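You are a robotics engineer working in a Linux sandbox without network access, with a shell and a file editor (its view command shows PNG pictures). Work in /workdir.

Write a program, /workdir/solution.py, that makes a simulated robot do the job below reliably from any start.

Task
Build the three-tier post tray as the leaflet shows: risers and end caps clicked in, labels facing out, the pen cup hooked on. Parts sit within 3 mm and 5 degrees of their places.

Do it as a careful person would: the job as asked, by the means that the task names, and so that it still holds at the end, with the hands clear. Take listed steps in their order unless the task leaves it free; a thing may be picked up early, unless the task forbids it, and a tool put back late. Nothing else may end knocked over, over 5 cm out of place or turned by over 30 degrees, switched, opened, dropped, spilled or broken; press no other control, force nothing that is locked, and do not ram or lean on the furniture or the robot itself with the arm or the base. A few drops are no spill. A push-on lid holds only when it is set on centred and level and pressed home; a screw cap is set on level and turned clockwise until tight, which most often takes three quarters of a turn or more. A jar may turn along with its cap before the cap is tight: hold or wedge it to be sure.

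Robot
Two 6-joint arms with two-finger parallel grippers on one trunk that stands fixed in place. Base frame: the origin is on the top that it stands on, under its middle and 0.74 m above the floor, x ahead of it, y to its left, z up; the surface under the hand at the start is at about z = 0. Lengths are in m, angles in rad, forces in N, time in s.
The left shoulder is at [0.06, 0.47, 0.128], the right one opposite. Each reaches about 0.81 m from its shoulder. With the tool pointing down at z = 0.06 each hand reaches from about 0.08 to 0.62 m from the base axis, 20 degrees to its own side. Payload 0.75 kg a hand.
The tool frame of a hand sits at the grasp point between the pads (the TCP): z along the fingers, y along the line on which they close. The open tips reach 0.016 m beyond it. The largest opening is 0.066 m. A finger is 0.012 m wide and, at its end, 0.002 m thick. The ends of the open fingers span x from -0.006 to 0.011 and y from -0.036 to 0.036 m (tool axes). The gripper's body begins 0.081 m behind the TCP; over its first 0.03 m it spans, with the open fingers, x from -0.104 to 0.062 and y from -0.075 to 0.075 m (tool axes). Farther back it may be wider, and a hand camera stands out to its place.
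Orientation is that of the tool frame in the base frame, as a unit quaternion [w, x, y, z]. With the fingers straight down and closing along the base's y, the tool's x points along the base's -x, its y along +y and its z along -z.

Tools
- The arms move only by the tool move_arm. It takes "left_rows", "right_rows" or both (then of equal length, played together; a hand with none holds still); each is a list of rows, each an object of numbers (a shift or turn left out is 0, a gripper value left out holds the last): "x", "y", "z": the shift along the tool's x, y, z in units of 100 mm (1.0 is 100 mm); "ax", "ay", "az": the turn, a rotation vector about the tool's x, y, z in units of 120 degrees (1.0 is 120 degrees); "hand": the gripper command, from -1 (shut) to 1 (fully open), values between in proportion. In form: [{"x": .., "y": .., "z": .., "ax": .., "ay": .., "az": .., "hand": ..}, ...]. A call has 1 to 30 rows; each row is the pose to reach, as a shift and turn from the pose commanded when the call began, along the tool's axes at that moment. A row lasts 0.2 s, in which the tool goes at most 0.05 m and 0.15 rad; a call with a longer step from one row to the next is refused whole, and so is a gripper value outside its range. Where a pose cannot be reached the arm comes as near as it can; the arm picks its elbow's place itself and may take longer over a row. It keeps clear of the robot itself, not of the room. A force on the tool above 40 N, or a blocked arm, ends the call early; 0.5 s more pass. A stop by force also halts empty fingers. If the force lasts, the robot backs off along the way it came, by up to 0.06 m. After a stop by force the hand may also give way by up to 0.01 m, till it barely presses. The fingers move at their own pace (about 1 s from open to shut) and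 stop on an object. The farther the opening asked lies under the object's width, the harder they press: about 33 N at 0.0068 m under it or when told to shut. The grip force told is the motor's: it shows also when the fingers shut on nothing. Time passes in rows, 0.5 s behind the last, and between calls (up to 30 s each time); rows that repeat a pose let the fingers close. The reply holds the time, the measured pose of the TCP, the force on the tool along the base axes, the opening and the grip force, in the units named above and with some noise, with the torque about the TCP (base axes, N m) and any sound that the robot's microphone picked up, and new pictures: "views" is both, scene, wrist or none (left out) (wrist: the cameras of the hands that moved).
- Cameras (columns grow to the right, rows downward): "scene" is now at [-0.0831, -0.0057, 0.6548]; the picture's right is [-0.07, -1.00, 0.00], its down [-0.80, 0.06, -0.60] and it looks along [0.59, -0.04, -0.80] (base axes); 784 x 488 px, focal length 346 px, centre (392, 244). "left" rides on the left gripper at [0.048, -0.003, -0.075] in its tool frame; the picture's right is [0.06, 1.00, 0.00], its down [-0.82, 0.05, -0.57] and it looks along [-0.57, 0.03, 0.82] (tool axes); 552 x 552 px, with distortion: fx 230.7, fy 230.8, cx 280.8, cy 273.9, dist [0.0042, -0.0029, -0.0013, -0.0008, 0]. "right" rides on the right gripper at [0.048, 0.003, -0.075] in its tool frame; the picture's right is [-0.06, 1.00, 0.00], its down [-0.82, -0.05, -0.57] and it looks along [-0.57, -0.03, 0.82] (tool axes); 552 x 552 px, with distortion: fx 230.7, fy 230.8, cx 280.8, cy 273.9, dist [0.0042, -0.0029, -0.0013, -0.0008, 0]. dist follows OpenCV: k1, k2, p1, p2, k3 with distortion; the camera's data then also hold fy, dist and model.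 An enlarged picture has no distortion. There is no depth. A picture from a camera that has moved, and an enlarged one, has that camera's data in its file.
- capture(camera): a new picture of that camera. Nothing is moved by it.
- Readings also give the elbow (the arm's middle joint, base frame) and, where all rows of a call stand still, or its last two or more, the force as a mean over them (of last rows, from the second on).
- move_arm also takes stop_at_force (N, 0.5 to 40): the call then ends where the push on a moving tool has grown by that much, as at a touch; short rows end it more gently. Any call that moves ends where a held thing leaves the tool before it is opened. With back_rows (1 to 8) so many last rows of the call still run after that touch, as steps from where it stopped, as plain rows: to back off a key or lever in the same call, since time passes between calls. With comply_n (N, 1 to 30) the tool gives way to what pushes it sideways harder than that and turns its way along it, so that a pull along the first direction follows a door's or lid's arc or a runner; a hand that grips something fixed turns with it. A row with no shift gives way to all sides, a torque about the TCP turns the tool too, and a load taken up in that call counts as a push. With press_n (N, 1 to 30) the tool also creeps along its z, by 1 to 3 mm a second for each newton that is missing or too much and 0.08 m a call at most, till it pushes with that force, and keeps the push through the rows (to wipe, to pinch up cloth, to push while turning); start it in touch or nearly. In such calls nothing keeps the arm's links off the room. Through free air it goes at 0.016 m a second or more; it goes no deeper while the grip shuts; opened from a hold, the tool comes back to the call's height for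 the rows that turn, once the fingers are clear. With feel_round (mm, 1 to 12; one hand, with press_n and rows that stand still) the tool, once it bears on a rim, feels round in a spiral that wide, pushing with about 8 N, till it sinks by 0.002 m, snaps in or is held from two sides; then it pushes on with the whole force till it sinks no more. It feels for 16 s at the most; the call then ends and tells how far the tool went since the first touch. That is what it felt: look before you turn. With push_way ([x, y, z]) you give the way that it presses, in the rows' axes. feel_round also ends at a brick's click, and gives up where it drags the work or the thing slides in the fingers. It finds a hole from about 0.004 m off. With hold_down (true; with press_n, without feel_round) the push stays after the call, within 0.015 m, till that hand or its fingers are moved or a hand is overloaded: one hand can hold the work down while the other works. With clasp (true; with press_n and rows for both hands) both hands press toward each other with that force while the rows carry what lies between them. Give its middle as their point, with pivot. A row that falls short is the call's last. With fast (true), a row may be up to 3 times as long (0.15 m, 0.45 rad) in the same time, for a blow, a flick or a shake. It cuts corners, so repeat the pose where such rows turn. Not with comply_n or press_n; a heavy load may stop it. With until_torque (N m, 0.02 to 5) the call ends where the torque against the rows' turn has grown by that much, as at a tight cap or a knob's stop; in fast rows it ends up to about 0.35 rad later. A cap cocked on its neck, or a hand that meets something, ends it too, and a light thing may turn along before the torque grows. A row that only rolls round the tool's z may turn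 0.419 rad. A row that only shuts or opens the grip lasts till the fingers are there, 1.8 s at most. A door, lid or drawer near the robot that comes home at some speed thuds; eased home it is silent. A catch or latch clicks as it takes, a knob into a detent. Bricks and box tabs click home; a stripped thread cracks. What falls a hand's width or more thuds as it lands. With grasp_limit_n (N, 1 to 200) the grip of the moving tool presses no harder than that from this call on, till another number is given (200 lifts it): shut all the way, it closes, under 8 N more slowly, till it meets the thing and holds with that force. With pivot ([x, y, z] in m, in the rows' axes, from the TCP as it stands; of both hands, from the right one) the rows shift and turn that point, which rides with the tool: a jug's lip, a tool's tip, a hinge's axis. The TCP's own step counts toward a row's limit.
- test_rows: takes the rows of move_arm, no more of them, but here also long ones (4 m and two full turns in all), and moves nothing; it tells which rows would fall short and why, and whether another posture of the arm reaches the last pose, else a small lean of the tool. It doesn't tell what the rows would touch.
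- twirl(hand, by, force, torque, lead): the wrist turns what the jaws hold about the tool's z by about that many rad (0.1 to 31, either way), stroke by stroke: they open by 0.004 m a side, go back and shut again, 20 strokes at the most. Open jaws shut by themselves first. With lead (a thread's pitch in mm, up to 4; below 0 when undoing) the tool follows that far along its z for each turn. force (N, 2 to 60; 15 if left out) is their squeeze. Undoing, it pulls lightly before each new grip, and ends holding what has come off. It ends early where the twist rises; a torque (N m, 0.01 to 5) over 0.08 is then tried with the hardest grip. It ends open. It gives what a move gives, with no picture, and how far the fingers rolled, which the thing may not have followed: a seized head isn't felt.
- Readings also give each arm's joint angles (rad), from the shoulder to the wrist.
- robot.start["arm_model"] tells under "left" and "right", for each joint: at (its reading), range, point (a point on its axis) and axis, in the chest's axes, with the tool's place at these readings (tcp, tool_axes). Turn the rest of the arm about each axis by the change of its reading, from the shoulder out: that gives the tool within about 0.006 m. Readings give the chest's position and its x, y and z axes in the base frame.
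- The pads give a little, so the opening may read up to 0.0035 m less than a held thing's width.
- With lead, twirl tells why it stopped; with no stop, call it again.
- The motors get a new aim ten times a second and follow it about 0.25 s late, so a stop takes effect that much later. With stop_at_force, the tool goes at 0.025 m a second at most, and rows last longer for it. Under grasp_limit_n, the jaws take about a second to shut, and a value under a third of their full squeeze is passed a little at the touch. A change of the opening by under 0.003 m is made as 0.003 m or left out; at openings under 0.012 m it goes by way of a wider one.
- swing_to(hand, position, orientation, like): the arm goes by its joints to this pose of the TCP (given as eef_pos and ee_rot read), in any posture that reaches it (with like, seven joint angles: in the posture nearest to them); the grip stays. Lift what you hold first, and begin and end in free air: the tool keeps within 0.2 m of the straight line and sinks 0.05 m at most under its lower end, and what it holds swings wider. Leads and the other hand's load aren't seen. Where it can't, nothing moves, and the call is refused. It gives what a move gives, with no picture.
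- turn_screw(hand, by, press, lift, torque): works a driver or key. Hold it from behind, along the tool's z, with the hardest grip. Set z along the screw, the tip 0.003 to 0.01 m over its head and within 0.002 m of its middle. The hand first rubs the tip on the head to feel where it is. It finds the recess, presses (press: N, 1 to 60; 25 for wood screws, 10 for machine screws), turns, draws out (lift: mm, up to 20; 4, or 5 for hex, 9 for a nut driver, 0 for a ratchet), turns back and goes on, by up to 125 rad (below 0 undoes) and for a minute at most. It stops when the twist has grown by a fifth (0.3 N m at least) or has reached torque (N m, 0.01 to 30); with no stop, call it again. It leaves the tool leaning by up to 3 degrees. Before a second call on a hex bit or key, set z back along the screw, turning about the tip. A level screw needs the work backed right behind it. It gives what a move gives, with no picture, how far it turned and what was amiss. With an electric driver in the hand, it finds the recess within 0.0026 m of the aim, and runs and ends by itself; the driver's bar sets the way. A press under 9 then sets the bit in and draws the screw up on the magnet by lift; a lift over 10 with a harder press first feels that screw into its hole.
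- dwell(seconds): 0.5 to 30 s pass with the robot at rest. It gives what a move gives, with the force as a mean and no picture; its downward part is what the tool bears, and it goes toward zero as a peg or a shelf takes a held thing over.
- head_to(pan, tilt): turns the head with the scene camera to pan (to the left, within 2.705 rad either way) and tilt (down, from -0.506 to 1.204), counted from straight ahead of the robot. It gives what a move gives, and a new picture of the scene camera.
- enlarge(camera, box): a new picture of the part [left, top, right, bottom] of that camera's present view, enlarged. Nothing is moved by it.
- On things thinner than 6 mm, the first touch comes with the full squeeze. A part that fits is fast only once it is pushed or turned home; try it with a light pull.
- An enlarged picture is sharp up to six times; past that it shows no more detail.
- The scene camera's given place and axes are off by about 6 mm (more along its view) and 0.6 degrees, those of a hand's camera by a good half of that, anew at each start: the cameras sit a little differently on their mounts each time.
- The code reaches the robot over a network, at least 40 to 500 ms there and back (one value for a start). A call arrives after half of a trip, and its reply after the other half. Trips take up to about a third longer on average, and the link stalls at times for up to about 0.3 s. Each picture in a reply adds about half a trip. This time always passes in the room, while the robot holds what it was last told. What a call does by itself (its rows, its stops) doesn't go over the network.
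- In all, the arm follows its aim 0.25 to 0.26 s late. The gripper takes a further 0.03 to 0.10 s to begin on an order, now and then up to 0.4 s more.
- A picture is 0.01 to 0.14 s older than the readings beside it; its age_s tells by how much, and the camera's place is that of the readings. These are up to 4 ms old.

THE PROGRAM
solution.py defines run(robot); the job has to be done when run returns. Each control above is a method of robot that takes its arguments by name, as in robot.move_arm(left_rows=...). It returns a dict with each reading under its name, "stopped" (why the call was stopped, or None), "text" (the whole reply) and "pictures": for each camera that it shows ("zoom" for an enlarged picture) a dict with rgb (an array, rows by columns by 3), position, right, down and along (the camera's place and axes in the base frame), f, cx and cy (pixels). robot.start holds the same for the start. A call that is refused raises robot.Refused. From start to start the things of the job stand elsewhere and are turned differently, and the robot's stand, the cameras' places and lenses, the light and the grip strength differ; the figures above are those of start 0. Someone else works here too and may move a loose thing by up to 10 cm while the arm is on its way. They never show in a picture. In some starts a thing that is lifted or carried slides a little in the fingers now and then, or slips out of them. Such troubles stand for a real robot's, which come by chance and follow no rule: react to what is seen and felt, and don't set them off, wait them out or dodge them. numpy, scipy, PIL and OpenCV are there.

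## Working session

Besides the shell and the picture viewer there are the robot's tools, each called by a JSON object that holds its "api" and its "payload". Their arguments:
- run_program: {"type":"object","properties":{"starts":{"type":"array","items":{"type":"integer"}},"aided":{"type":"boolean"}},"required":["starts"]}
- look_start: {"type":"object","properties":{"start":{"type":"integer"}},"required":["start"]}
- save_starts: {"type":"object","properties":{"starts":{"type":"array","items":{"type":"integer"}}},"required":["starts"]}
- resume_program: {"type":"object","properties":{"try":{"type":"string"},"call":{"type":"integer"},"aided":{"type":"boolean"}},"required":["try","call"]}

Start 0 reads:
t: 0.0
left_eef_pos: [0.4375, 0.3185, 0.2109]
left_ee_rot: [-0.011, 0.001, 1.0, 0.004]
left_force: [-0.6, -0.5, 0.6]
left_moment: [0.03, 0.0, 0.02]
left_opening: 0.0661
left_grip_force: 0.0
left_joint angles: [0.382, 0.178, 0.0, 1.4, 0.0, 1.588, 0.379]
left_elbow: [0.163, 0.4279, 0.4129]
right_eef_pos: [0.3435, -0.0736, 0.2096]
right_ee_rot: [-0.008, -0.006, 1.0, -0.01]
right_force: [0.0, -0.9, -1.5]
right_moment: [0.02, -0.04, 0.0]
right_opening: 0.0661
right_grip_force: 0.1
right_joint angles: [0.949, 0.499, 0.0, 0.918, 0.002, 1.751, 0.937]
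right_elbow: [0.1739, -0.311, 0.363]
chest position: [-0.0001, 0.0001, 0.1282]
chest axes: [[1.0, 0.0004, 0.0], [-0.0004, 1.0, 0.0], [0.0, 0.0, 1.0]]
head pan, tilt: [-0.075, 0.934]
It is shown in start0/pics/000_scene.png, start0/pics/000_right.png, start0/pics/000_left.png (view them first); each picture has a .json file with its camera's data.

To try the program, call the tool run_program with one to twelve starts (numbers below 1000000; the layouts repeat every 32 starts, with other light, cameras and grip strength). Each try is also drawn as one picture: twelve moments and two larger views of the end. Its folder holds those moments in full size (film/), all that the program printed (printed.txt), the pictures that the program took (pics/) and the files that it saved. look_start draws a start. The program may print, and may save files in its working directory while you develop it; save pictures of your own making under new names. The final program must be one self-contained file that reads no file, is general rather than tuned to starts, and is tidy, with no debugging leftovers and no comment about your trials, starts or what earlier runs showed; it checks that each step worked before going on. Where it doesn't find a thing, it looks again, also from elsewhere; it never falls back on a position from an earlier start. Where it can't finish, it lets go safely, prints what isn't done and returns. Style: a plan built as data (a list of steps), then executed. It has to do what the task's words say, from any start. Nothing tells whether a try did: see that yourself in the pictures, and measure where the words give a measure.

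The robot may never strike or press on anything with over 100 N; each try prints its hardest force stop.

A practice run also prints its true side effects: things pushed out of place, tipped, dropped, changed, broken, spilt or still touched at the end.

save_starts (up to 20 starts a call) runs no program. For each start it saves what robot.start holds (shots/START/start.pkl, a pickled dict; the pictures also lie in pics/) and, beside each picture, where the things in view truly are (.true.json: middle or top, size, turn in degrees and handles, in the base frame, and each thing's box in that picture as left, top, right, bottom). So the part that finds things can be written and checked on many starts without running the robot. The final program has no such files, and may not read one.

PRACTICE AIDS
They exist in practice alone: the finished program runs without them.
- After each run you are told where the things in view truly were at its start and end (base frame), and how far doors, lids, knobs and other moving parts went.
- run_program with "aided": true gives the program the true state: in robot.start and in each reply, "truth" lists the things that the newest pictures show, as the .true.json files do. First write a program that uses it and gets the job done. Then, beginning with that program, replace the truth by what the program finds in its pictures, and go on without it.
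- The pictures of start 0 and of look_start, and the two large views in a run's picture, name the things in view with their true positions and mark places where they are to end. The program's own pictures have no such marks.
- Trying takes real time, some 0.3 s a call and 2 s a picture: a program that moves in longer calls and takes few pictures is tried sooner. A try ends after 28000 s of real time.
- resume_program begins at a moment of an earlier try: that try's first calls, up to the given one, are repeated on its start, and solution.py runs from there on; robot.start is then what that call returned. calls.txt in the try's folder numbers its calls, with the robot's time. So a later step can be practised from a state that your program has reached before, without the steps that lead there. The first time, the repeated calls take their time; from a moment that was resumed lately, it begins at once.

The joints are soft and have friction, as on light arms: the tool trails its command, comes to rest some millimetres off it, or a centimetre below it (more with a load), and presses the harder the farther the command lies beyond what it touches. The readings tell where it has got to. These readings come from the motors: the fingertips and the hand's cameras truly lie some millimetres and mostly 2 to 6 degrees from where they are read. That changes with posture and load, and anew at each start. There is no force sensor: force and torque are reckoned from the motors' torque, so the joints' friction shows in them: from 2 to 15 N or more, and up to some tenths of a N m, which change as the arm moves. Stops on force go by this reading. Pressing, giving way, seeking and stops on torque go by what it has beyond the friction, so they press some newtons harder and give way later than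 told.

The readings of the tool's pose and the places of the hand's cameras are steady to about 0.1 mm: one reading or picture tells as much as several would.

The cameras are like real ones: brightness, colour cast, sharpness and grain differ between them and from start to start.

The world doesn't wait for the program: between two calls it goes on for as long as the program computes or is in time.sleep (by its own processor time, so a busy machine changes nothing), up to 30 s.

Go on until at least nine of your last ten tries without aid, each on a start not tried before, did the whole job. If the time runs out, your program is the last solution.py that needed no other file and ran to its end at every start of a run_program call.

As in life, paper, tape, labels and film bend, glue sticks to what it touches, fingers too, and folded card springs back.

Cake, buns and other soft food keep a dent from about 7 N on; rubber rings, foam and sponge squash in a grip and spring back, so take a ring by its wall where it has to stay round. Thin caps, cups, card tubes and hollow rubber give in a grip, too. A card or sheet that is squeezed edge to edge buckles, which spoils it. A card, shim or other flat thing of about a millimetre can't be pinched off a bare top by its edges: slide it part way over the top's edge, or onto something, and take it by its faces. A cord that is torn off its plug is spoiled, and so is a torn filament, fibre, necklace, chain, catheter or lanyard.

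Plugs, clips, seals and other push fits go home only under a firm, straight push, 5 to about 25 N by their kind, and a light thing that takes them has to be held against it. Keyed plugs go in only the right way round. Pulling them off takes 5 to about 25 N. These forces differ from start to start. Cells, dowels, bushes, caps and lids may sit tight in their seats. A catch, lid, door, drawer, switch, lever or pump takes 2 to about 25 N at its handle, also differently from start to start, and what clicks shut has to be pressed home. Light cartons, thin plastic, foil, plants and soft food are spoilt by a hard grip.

```bash
cd /workdir; ls -laR . | head -50; for f in start0/pics/*.json; do echo $f; cat $f; echo; done
```

```text
.:
total 16
drwxr-xr-x  4 agent agent 4096 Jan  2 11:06 .
drwxr-xr-x 22 root  root  4096 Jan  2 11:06 ..
drwxr-xr-x  2 agent agent 4096 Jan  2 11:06 pics
drwxr-xr-x  3 agent agent 4096 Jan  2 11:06 start0

./pics:
total 8
drwxr-xr-x 2 agent agent 4096 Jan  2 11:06 .
drwxr-xr-x 4 agent agent 4096 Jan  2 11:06 ..

./start0:
total 12
drwxr-xr-x 3 agent agent 4096 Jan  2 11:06 .
drwxr-xr-x 4 agent agent 4096 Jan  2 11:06 ..
drwxr-xr-x 2 agent agent 4096 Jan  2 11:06 pics

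./start0/pics:
total 1380
drwxr-xr-x 2 agent agent   4096 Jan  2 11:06 .
drwxr-xr-x 3 agent agent   4096 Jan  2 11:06 ..
-rw-r--r-- 1 agent agent    277 Jan  1  1970 000_left.json
-rw-r--r-- 1 agent agent 344268 Jan  1  1970 000_left.png
-rw-r--r-- 1 agent agent    281 Jan  1  1970 000_right.json
-rw-r--r-- 1 agent agent 448418 Jan  1  1970 000_right.png
-rw-r--r-- 1 agent agent    201 Jan  1  1970 000_scene.json
-rw-r--r-- 1 agent agent 593691 Jan  1  1970 000_scene.png
start0/pics/000_left.json
{"position": [0.3927, 0.3141, 0.2862], "right": [-0.0577, 0.9983, 0.0102], "down": [0.8292, 0.0423, 0.5575], "along": [0.5561, 0.0406, -0.8301], "f": 230.7, "cx": 280.8, "cy": 273.9, "fy": 230.8, "dist": [0.0042, -0.0029, -0.0013, -0.0008, 0], "model": "radial", "age_s": 0.04}
start0/pics/000_right.json
{"position": [0.2968, -0.0688, 0.2851], "right": [0.0473, 0.9987, -0.0206], "down": [0.8265, -0.0276, 0.5621], "along": [0.5608, -0.0436, -0.8268], "f": 230.7, "cx": 280.8, "cy": 273.9, "fy": 230.8, "dist": [0.0042, -0.0029, -0.0013, -0.0008, 0], "model": "radial", "age_s": 0.049}
start0/pics/000_scene.json
{"position": [-0.0831, -0.0057, 0.6548], "right": [-0.0743, -0.9972, 0.0], "down": [-0.8014, 0.0597, -0.5951], "along": [0.5935, -0.0442, -0.8036], "f": 345.5, "cx": 392.0, "cy": 244.0, "age_s": 0.023}
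```

View /workdir/start0/pics/000_scene.png

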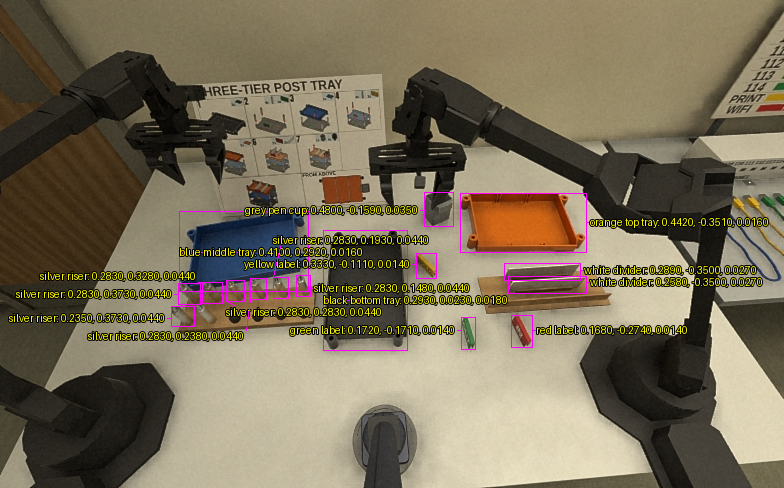

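View /workdir/start0/pics/000_right.png

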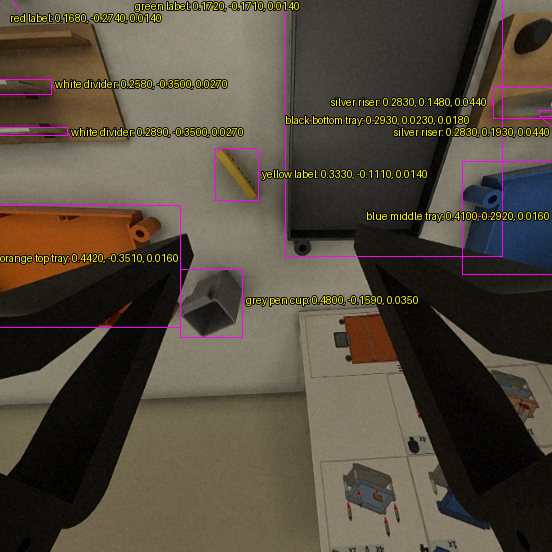

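View /workdir/start0/pics/000_left.png

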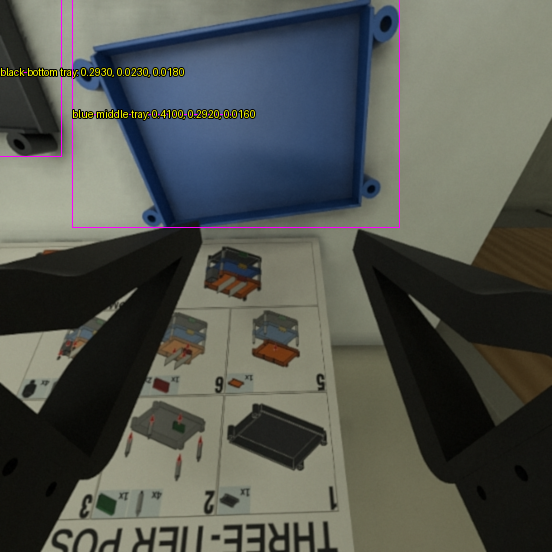

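{"api": "save_starts", "payload": {"starts": [0,1,2,3,4,5,6,7,8,9,10,11,12,13,14,15]}}

```text
shots/0: start.pkl, pics/000_scene.true.json, pics/000_right.true.json, pics/000_left.true.json
shots/1: start.pkl, pics/000_scene.true.json, pics/000_right.true.json, pics/000_left.true.json
shots/2: start.pkl, pics/000_scene.true.json, pics/000_right.true.json, pics/000_left.true.json
shots/3: start.pkl, pics/000_scene.true.json, pics/000_right.true.json, pics/000_left.true.json
shots/4: start.pkl, pics/000_scene.true.json, pics/000_right.true.json, pics/000_left.true.json
shots/5: start.pkl, pics/000_scene.true.json, pics/000_right.true.json, pics/000_left.true.json
shots/6: start.pkl, pics/000_scene.true.json, pics/000_right.true.json, pics/000_left.true.json
shots/7: start.pkl, pics/000_scene.true.json, pics/000_right.true.json, pics/000_left.true.json
shots/8: start.pkl, pics/000_scene.true.json, pics/000_right.true.json, pics/000_left.true.json
shots/9: start.pkl, pics/000_scene.true.json, pics/000_right.true.json, pics/000_left.true.json
shots/10: start.pkl, pics/000_scene.true.json, pics/000_right.true.json, pics/000_left.true.json
shots/11: start.pkl, pics/000_scene.true.json, pics/000_right.true.json, pics/000_left.true.json
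shots/12: start.pkl, pics/000_scene.true.json, pics/000_right.true.json, pics/000_left.true.json
shots/13: start.pkl, pics/000_scene.true.json, pics/000_right.true.json, pics/000_left.true.json
shots/14: start.pkl, pics/000_scene.true.json, pics/000_right.true.json, pics/000_left.true.json
shots/15: start.pkl, pics/000_scene.true.json, pics/000_right.true.json, pics/000_left.true.json
```

```bash
cd /workdir; nproc; free -g; python3 -c "import sys,numpy,scipy,cv2,PIL;print(sys.version,numpy.__version__,scipy.__version__,cv2.__version__,PIL.__version__)"; pip list 2>/dev/null | head -50; which gcc g++ cc
```

```text
2
               total        used        free      shared  buff/cache   available
Mem:               3           0           3           0           0           3
Swap:              0           0           0
3.13.15 (main, Aug  5 2026, 12:25:43) [GCC 15.3.0] 2.3.5 1.16.1 4.12.0 12.3.0which: no gcc in (/usr/local/sbin:/usr/local/bin:/usr/sbin:/usr/bin:/sbin:/bin)
which: no g++ in (/usr/local/sbin:/usr/local/bin:/usr/sbin:/usr/bin:/sbin:/bin)
which: no cc in (/usr/local/sbin:/usr/local/bin:/usr/sbin:/usr/bin:/sbin:/bin)
```

```bash
cd /workdir; ls -R shots/0; cat shots/0/pics/000_scene.true.json; echo; python3 -c "
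import pickle
s=pickle.load(open('shots/0/start.pkl','rb'))
for k,v in s.items():
    if k=='pictures':
        for c,p in v.items(): print(c,{a:(b if a!='rgb' else b.shape) for a,b in p.items()})
    else: print(k,v)
"
```

```text
shots/0:
pics
start.pkl

shots/0/pics:
000_left.json
000_left.png
000_left.true.json
000_right.json
000_right.png
000_right.true.json
000_scene.json
000_scene.png
000_scene.true.json
{"time_s": 0.0, "things": [{"name": "black bottom tray", "centre": [0.293, 0.023, 0.018], "size": [0.264, 0.16, 0.035], "yaw": 178.0, "tilt": 0, "foot_top_z": [0.0, 0.035], "box": [323, 230, 407, 350]}, {"name": "blue middle tray", "centre": [0.41, 0.292, 0.016], "size": [0.264, 0.16, 0.032], "yaw": -82.0, "tilt": 0, "foot_top_z": [0.0, 0.032], "box": [179, 211, 308, 291]}, {"name": "orange top tray", "centre": [0.442, -0.351, 0.016], "size": [0.264, 0.16, 0.032], "yaw": -94.0, "tilt": 0, "foot_top_z": [0.0, 0.032], "box": [460, 193, 586, 252]}, {"name": "green label", "centre": [0.172, -0.171, 0.014], "size": [0.054, 0.008, 0.028], "yaw": -176.0, "tilt": 0, "foot_top_z": [0.0, 0.028], "box": [461, 317, 475, 349]}, {"name": "yellow label", "centre": [0.333, -0.111, 0.014], "size": [0.054, 0.008, 0.028], "yaw": -146.0, "tilt": 0, "foot_top_z": [0.0, 0.028], "box": [416, 253, 436, 278]}, {"name": "red label", "centre": [0.168, -0.274, 0.014], "size": [0.054, 0.008, 0.028], "yaw": -170.0, "tilt": 0, "foot_top_z": [0.0, 0.028], "box": [511, 315, 532, 347]}, {"name": "white divider", "centre": [0.258, -0.35, 0.027], "size": [0.003, 0.152, 0.044], "yaw": 0.0, "tilt": 0, "foot_top_z": [0.005, 0.049], "box": [508, 276, 586, 293]}, {"name": "white divider", "centre": [0.289, -0.35, 0.027], "size": [0.003, 0.152, 0.044], "yaw": 0.0, "tilt": 0, "foot_top_z": [0.005, 0.049],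 "box": [504, 263, 580, 280]}, {"name": "grey pen cup", "centre": [0.48, -0.159, 0.035], "size": [0.052, 0.052, 0.07], "yaw": 25.0, "tilt": 0, "foot_top_z": [0.0, 0.07], "box": [424, 192, 453, 226]}, {"name": "silver riser", "centre": [0.283, 0.373, 0.044], "size": [0.016, 0.016, 0.078], "yaw": -90.0, "tilt": 0, "foot_top_z": [0.005, 0.083], "box": [178, 283, 200, 304]}, {"name": "silver riser", "centre": [0.283, 0.328, 0.044], "size": [0.016, 0.016, 0.078], "yaw": -90.0, "tilt": 0, "foot_top_z": [0.005, 0.083], "box": [202, 282, 222, 303]}, {"name": "silver riser", "centre": [0.283, 0.283, 0.044], "size": [0.016, 0.016, 0.078], "yaw": -90.0, "tilt": 0, "foot_top_z": [0.005, 0.083], "box": [226, 280, 244, 301]}, {"name": "silver riser", "centre": [0.283, 0.238, 0.044], "size": [0.016, 0.016, 0.078], "yaw": -90.0, "tilt": 0, "foot_top_z": [0.005, 0.083], "box": [250, 278, 266, 299]}, {"name": "silver riser", "centre": [0.283, 0.193, 0.044], "size": [0.016, 0.016, 0.078], "yaw": -90.0, "tilt": 0, "foot_top_z": [0.005, 0.083], "box": [273, 277, 288, 298]}, {"name": "silver riser", "centre": [0.283, 0.148, 0.044], "size": [0.016, 0.016, 0.078], "yaw": -90.0, "tilt": 0, "foot_top_z": [0.005, 0.083], "box": [296, 275, 310, 296]}, {"name": "silver riser", "centre": [0.235, 0.373, 0.044], "size": [0.016, 0.016, 0.078], "yaw": -90.0, "tilt": 0, "foot_top_z": [0.005, 0.083], "box": [171, 306, 194, 326]}]}
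stopped None
text t: 0.0
left_eef_pos: [0.4375, 0.3185, 0.2109]
left_ee_rot: [-0.011, 0.001, 1.0, 0.004]
left_force: [-0.6, -0.5, 0.6]
left_moment: [0.03, 0.0, 0.02]
left_opening: 0.0661
left_grip_force: 0.0
left_joint angles: [0.382, 0.178, 0.0, 1.4, 0.0, 1.588, 0.379]
left_elbow: [0.163, 0.4279, 0.4129]
right_eef_pos: [0.3435, -0.0736, 0.2096]
right_ee_rot: [-0.008, -0.006, 1.0, -0.01]
right_force: [0.0, -0.9, -1.5]
right_moment: [0.02, -0.04, 0.0]
right_opening: 0.0661
right_grip_force: 0.1
right_joint angles: [0.949, 0.499, 0.0, 0.918, 0.002, 1.751, 0.937]
right_elbow: [0.1739, -0.311, 0.363]
chest position: [-0.0001, 0.0001, 0.1282]
chest axes: [[1.0, 0.0004, 0.0], [-0.0004, 1.0, 0.0], [0.0, 0.0, 1.0]]
head pan, tilt: [-0.075, 0.934]
t 0.0
left_eef_pos [0.4375, 0.3185, 0.2109]
left_ee_rot [-0.011, 0.001, 1.0, 0.004]
left_force [-0.6, -0.5, 0.6]
left_moment [0.03, 0.0, 0.02]
left_opening 0.0661
left_grip_force 0.0
left_joint angles [0.382, 0.178, 0.0, 1.4, 0.0, 1.588, 0.379]
left_elbow [0.163, 0.4279, 0.4129]
right_eef_pos [0.3435, -0.0736, 0.2096]
right_ee_rot [-0.008, -0.006, 1.0, -0.01]
right_force [0.0, -0.9, -1.5]
right_moment [0.02, -0.04, 0.0]
right_opening 0.0661
right_grip_force 0.1
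right_joint angles [0.949, 0.499, 0.0, 0.918, 0.002, 1.751, 0.937]
right_elbow [0.1739, -0.311, 0.363]
chest position [-0.0001, 0.0001, 0.1282]
chest axes [[1.0, 0.0004, 0.0], [-0.0004, 1.0, 0.0], [0.0, 0.0, 1.0]]
head pan, tilt [-0.075, 0.934]
scene {'position': array([-0.0831, -0.0057,  0.6548]), 'right': array([-0.0743, -0.9972,  0.    ]), 'down': array([-0.8014,  0.0597, -0.5951]), 'along': array([ 0.5935, -0.0442, -0.8036]), 'f': 345.5, 'cx': 392.0, 'cy': 244.0, 'age_s': 0.023, 'rgb': (488, 784, 3)}
right {'position': array([ 0.2968, -0.0688,  0.2851]), 'right': array([ 0.0473,  0.9987, -0.0206]), 'down': array([ 0.8265, -0.0276,  0.5621]), 'along': array([ 0.5608, -0.0436, -0.8268]), 'f': 230.7, 'cx': 280.8, 'cy': 273.9, 'fy': 230.8, 'dist': array([ 0.0042, -0.0029, -0.0013, -0.0008,  0.    ]), 'model': 'radial', 'age_s': 0.049, 'rgb': (552, 552, 3)}
left {'position': array([0.3927, 0.3141, 0.2862]), 'right': array([-0.0577,  0.9983,  0.0102]), 'down': array([0.8292, 0.0423, 0.5575]), 'along': array([ 0.5561,  0.0406, -0.8301]), 'f': 230.7, 'cx': 280.8, 'cy': 273.9, 'fy': 230.8, 'dist': array([ 0.0042, -0.0029, -0.0013, -0.0008,  0.    ]), 'model': 'radial', 'age_s': 0.04, 'rgb': (552, 552, 3)}
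arm_model {'left': {'at': [0.3817, 0.17785, 0.0, 1.4001, -0.00052, 1.58755, 0.37821], 'range': [[-3.05433, 3.05433], [-1.81514, 1.22173], [0.0, 0.0], [0.03491, 3.10669], [-3.05433, 3.05433], [-1.8326, 2.19911], [-3.05433, 3.05433]], 'point': [[0.06, 0.47, -0.048], [0.06, 0.47, 0.0], [0.06, 0.47, 0.0], [0.1637, 0.4284, 0.2848], [0.3493, 0.3539, 0.2833], [0.4421, 0.3166, 0.2826], [0.4397, 0.3176, 0.1779]], 'axis': [[0.0, 0.0, -1.0], [0.3725, 0.928, 0.0], [0.0, 0.0, 0.0], [0.3725, 0.928, 0.0], [-0.928, 0.3725, 0.0072], [0.3726, 0.928, 0.0006], [0.0221, -0.0095, 0.9997]], 'slides': [False, False, False, False, False, False, False], 'tcp': [0.4377, 0.3185, 0.0829], 'tool_axes': [[-0.9998, 0.0026, 0.0213], [0.0028, 1.0, 0.0094], [-0.0213, 0.0095, -0.9997]]}, 'right': {'at': [0.94928, 0.49882, 0.0, 0.91717, 0.00227, 1.75091, 0.93742], 'range': [[-3.05433, 3.05433], [-1.81514, 1.22173], [0.0, 0.0], [0.03491, 3.10669], [-3.05433, 3.05433], [-1.8326, 2.19911], [-3.05433, 3.05433]], 'point': [[0.06, -0.47, -0.048], [0.06, -0.47, 0.0], [0.06, -0.47, 0.0], [0.174, -0.3108, 0.235], [0.2891, -0.1502, 0.2658], [0.3466, -0.0698, 0.2812], [0.3449, -0.0719, 0.1765]], 'axis': [[0.0, 0.0, 1.0], [-0.813, 0.5823, 0.0], [0.0, 0.0, 0.0], [-0.813, 0.5823, 0.0], [0.5753, 0.8033, 0.1542], [-0.8132, 0.582, 0.0023], [-0.0166, -0.0194, -0.9997]], 'slides': [False, False, False, False, False, False, False], 'tcp': [0.3434, -0.0737, 0.0816], 'tool_axes': [[-0.9998, -0.0113, 0.0161], [-0.0117, 0.9997, -0.0192], [-0.0158, -0.0193, -0.9997]]}}
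```

```bash
cd /workdir; python3 -c "
from PIL import Image
for b in range(4):
    W=Image.new('RGB',(784*2,488*2))
    for i in range(4):
        W.paste(Image.open(f'shots/{b*4+i}/pics/000_scene.png'),((i%2)*784,(i//2)*488))
    W.save(f'pics/m{b}.png')
"
```

```text
(no output)
```

View /workdir/pics/m0.png

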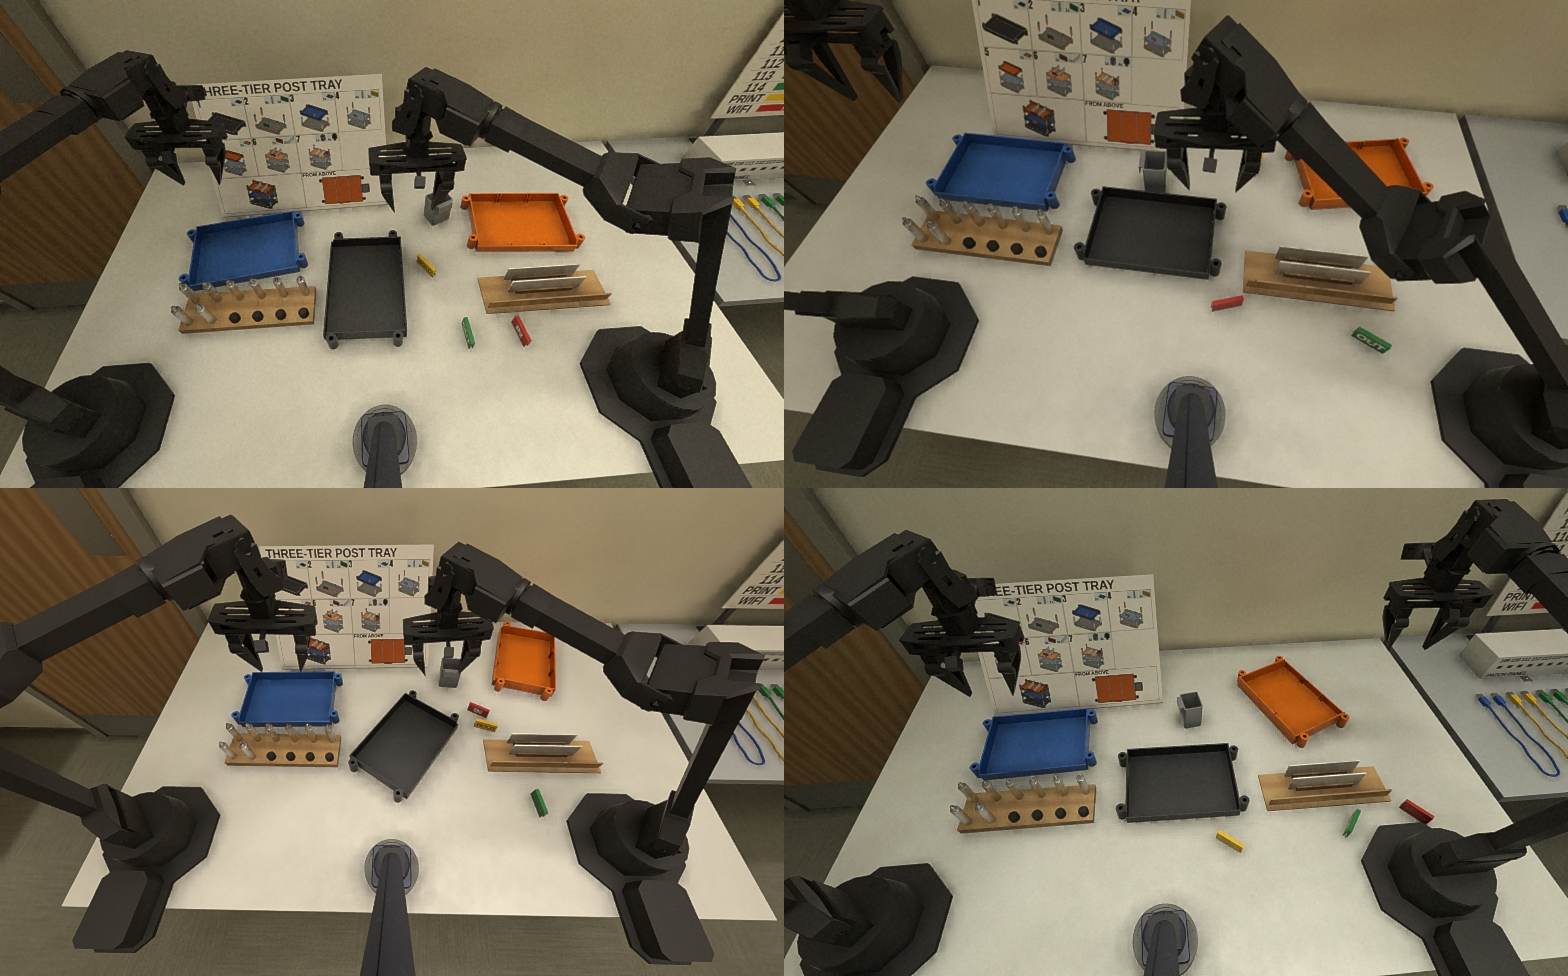

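View /workdir/pics/m1.png

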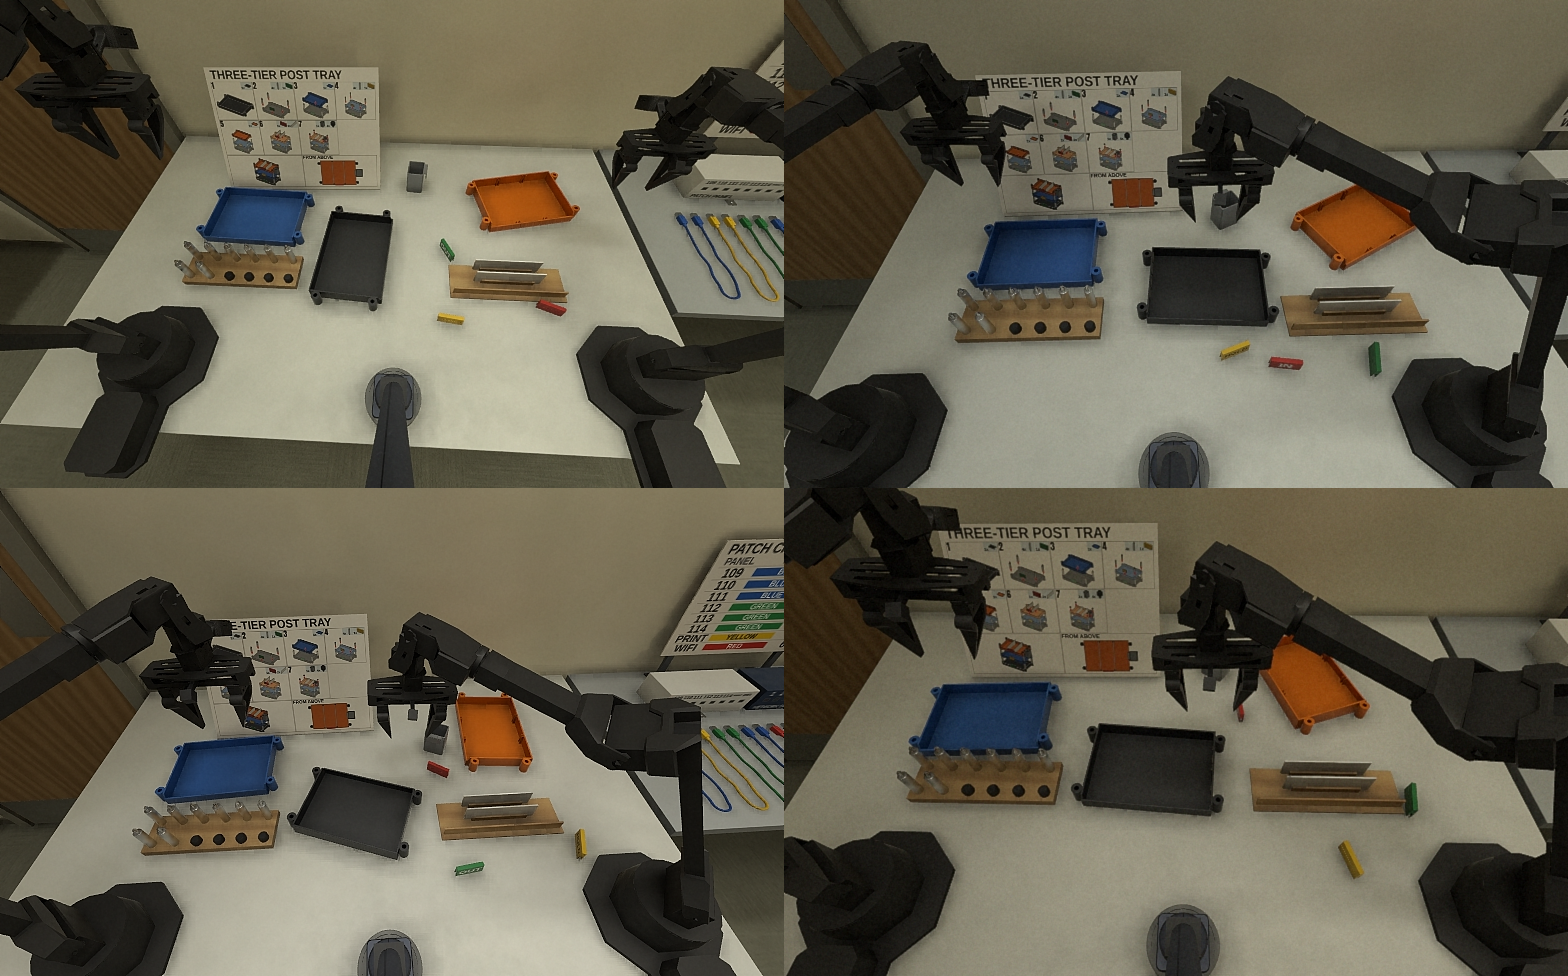

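```bash
cd /workdir; cat > solution.py <<'EOF'
def run(robot):
    boxes=[[200,60,390,195],[208,80,298,125],[290,80,382,125],[212,115,298,158],[295,115,382,158],[225,150,305,192],[300,150,382,192],
           [170,230,310,295],[300,200,400,315],[460,160,585,240],[440,250,575,320],[395,155,440,200],[430,230,470,270],[430,300,470,335]]
    for b in boxes:
        r=robot.enlarge(camera='scene',box=b)
        print(r['text'], r['pictures']['zoom']['rgb'].shape)
EOF
```

```text
(no output)
```

{"api": "run_program", "payload": {"starts": [4], "aided": true}}

```text
start 4: the program ran to its end; ended at 4 s after 14 calls; force stops 0; side effects: none; picture: runs/002_start4/film.png
truly, at the start (base frame, m): black bottom tray middle [0.309, 0.106, 0.018], turned -4.0 degrees; blue middle tray middle [0.416, 0.369, 0.016], turned -92.0 degrees; orange top tray middle [0.504, -0.324, 0.016], turned -78.0 degrees; green label middle [0.334, -0.117, 0.014], turned -153.0 degrees; yellow label middle [0.16, -0.115, 0.014], turned 82.0 degrees; red label middle [0.195, -0.334, 0.014], turned 69.0 degrees; white divider middle [0.258, -0.25, 0.027], turned 0.0 degrees; white divider middle [0.289, -0.25, 0.027], turned 0.0 degrees; grey pen cup middle [0.557, -0.042, 0.035], turned 84.0 degrees; silver riser middle [0.283, 0.473, 0.044], turned -90.0 degrees; silver riser middle [0.283, 0.428, 0.044], turned -90.0 degrees; silver riser middle [0.283, 0.383, 0.044], turned -90.0 degrees; silver riser middle [0.283, 0.338, 0.044], turned -90.0 degrees; silver riser middle [0.283, 0.293, 0.044], turned -90.0 degrees; silver riser middle [0.283, 0.248, 0.044], turned -90.0 degrees; silver riser middle [0.235, 0.473, 0.044], turned -90.0 degrees
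truly, at the end (base frame, m): black bottom tray middle [0.309, 0.106, 0.018], turned -4.0 degrees; blue middle tray middle [0.416, 0.369, 0.016], turned -92.0 degrees; orange top tray middle [0.504, -0.324, 0.016], turned -78.0 degrees; green label middle [0.334, -0.117, 0.014], turned -153.0 degrees; yellow label middle [0.16, -0.115, 0.014], turned 82.0 degrees; red label middle [0.195, -0.334, 0.014], turned 69.0 degrees; white divider middle [0.258, -0.25, 0.027], turned 0.0 degrees; white divider middle [0.289, -0.25, 0.027], turned 0.0 degrees; grey pen cup middle [0.557, -0.042, 0.035], turned 84.0 degrees; silver riser middle [0.283, 0.473, 0.044], turned -90.0 degrees; silver riser middle [0.283, 0.428, 0.044], turned -90.0 degrees; silver riser middle [0.283, 0.383, 0.044], turned -90.0 degrees; silver riser middle [0.283, 0.338, 0.044], turned -90.0 degrees; silver riser middle [0.283, 0.293, 0.044], turned -90.0 degrees; silver riser middle [0.283, 0.248, 0.044], turned -90.0 degrees; silver riser middle [0.235, 0.473, 0.044], turned -90.0 degrees
3.61 times; it has an f, cx and cy of its own (488, 784, 3)
8.71 times; it has an f, cx and cy of its own (488, 784, 3)
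8.52 times; it has an f, cx and cy of its own (488, 784, 3)
9.12 times; it has an f, cx and cy of its own (488, 784, 3)
9.01 times; it has an f, cx and cy of its own (488, 784, 3)
9.80 times; it has an f, cx and cy of its own (488, 784, 3)
9.56 times; it has an f, cx and cy of its own (488, 784, 3)
5.60 times; it has an f, cx and cy of its own (488, 784, 3)
4.24 times; it has an f, cx and cy of its own (488, 784, 3)
6.10 times; it has an f, cx and cy of its own (488, 784, 3)
5.81 times; it has an f, cx and cy of its own (488, 784, 3)
10.84 times; it has an f, cx and cy of its own (488, 784, 3)
12.20 times; it has an f, cx and cy of its own (488, 784, 3)
13.94 times; it has an f, cx and cy of its own (488, 784, 3)
```

```bash
cd /workdir; ls -R runs/002_start4; cat runs/002_start4/calls.txt; python3 -c "
from PIL import Image
import glob
fs=sorted(glob.glob('runs/002_start4/pics/*zoom*.png'))
print(fs)
for b in range(4):
    W=Image.new('RGB',(784*2,488*2))
    for i,f in enumerate(fs[b*4:b*4+4]):
        W.paste(Image.open(f),((i%2)*784,(i//2)*488))
    W.save(f'pics/m{b}.png')
"
```

```text
runs/002_start4:
calls.txt
film
film.png
pics
printed.txt
solution.py

runs/002_start4/film:
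00_0s.png
01_0s.png
02_0s.png
03_0s.png
04_0s.png
05_0s.png
06_4s.png
07_4s.png
08_4s.png
09_4s.png
10_4s.png
11_4s.png

runs/002_start4/pics:
000_left.json
000_left.png
000_right.json
000_right.png
000_scene.json
000_scene.png
001_zoom.json
001_zoom.png
002_zoom.json
002_zoom.png
003_zoom.json
003_zoom.png
004_zoom.json
004_zoom.png
005_zoom.json
005_zoom.png
006_zoom.json
006_zoom.png
007_zoom.json
007_zoom.png
008_zoom.json
008_zoom.png
009_zoom.json
009_zoom.png
010_zoom.json
010_zoom.png
011_zoom.json
011_zoom.png
012_zoom.json
012_zoom.png
013_zoom.json
013_zoom.png
014_zoom.json
014_zoom.png
1 0.2 s enlarge
2 0.5 s enlarge
3 0.8 s enlarge
4 1.0 s enlarge
5 1.3 s enlarge
6 1.6 s enlarge
7 1.9 s enlarge
8 2.2 s enlarge
9 2.5 s enlarge
10 2.7 s enlarge
11 3.0 s enlarge
12 3.3 s enlarge
13 3.6 s enlarge
14 3.9 s enlarge
['runs/002_start4/pics/001_zoom.png', 'runs/002_start4/pics/002_zoom.png', 'runs/002_start4/pics/003_zoom.png', 'runs/002_start4/pics/004_zoom.png', 'runs/002_start4/pics/005_zoom.png', 'runs/002_start4/pics/006_zoom.png', 'runs/002_start4/pics/007_zoom.png', 'runs/002_start4/pics/008_zoom.png', 'runs/002_start4/pics/009_zoom.png', 'runs/002_start4/pics/010_zoom.png', 'runs/002_start4/pics/011_zoom.png', 'runs/002_start4/pics/012_zoom.png', 'runs/002_start4/pics/013_zoom.png', 'runs/002_start4/pics/014_zoom.png']
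```

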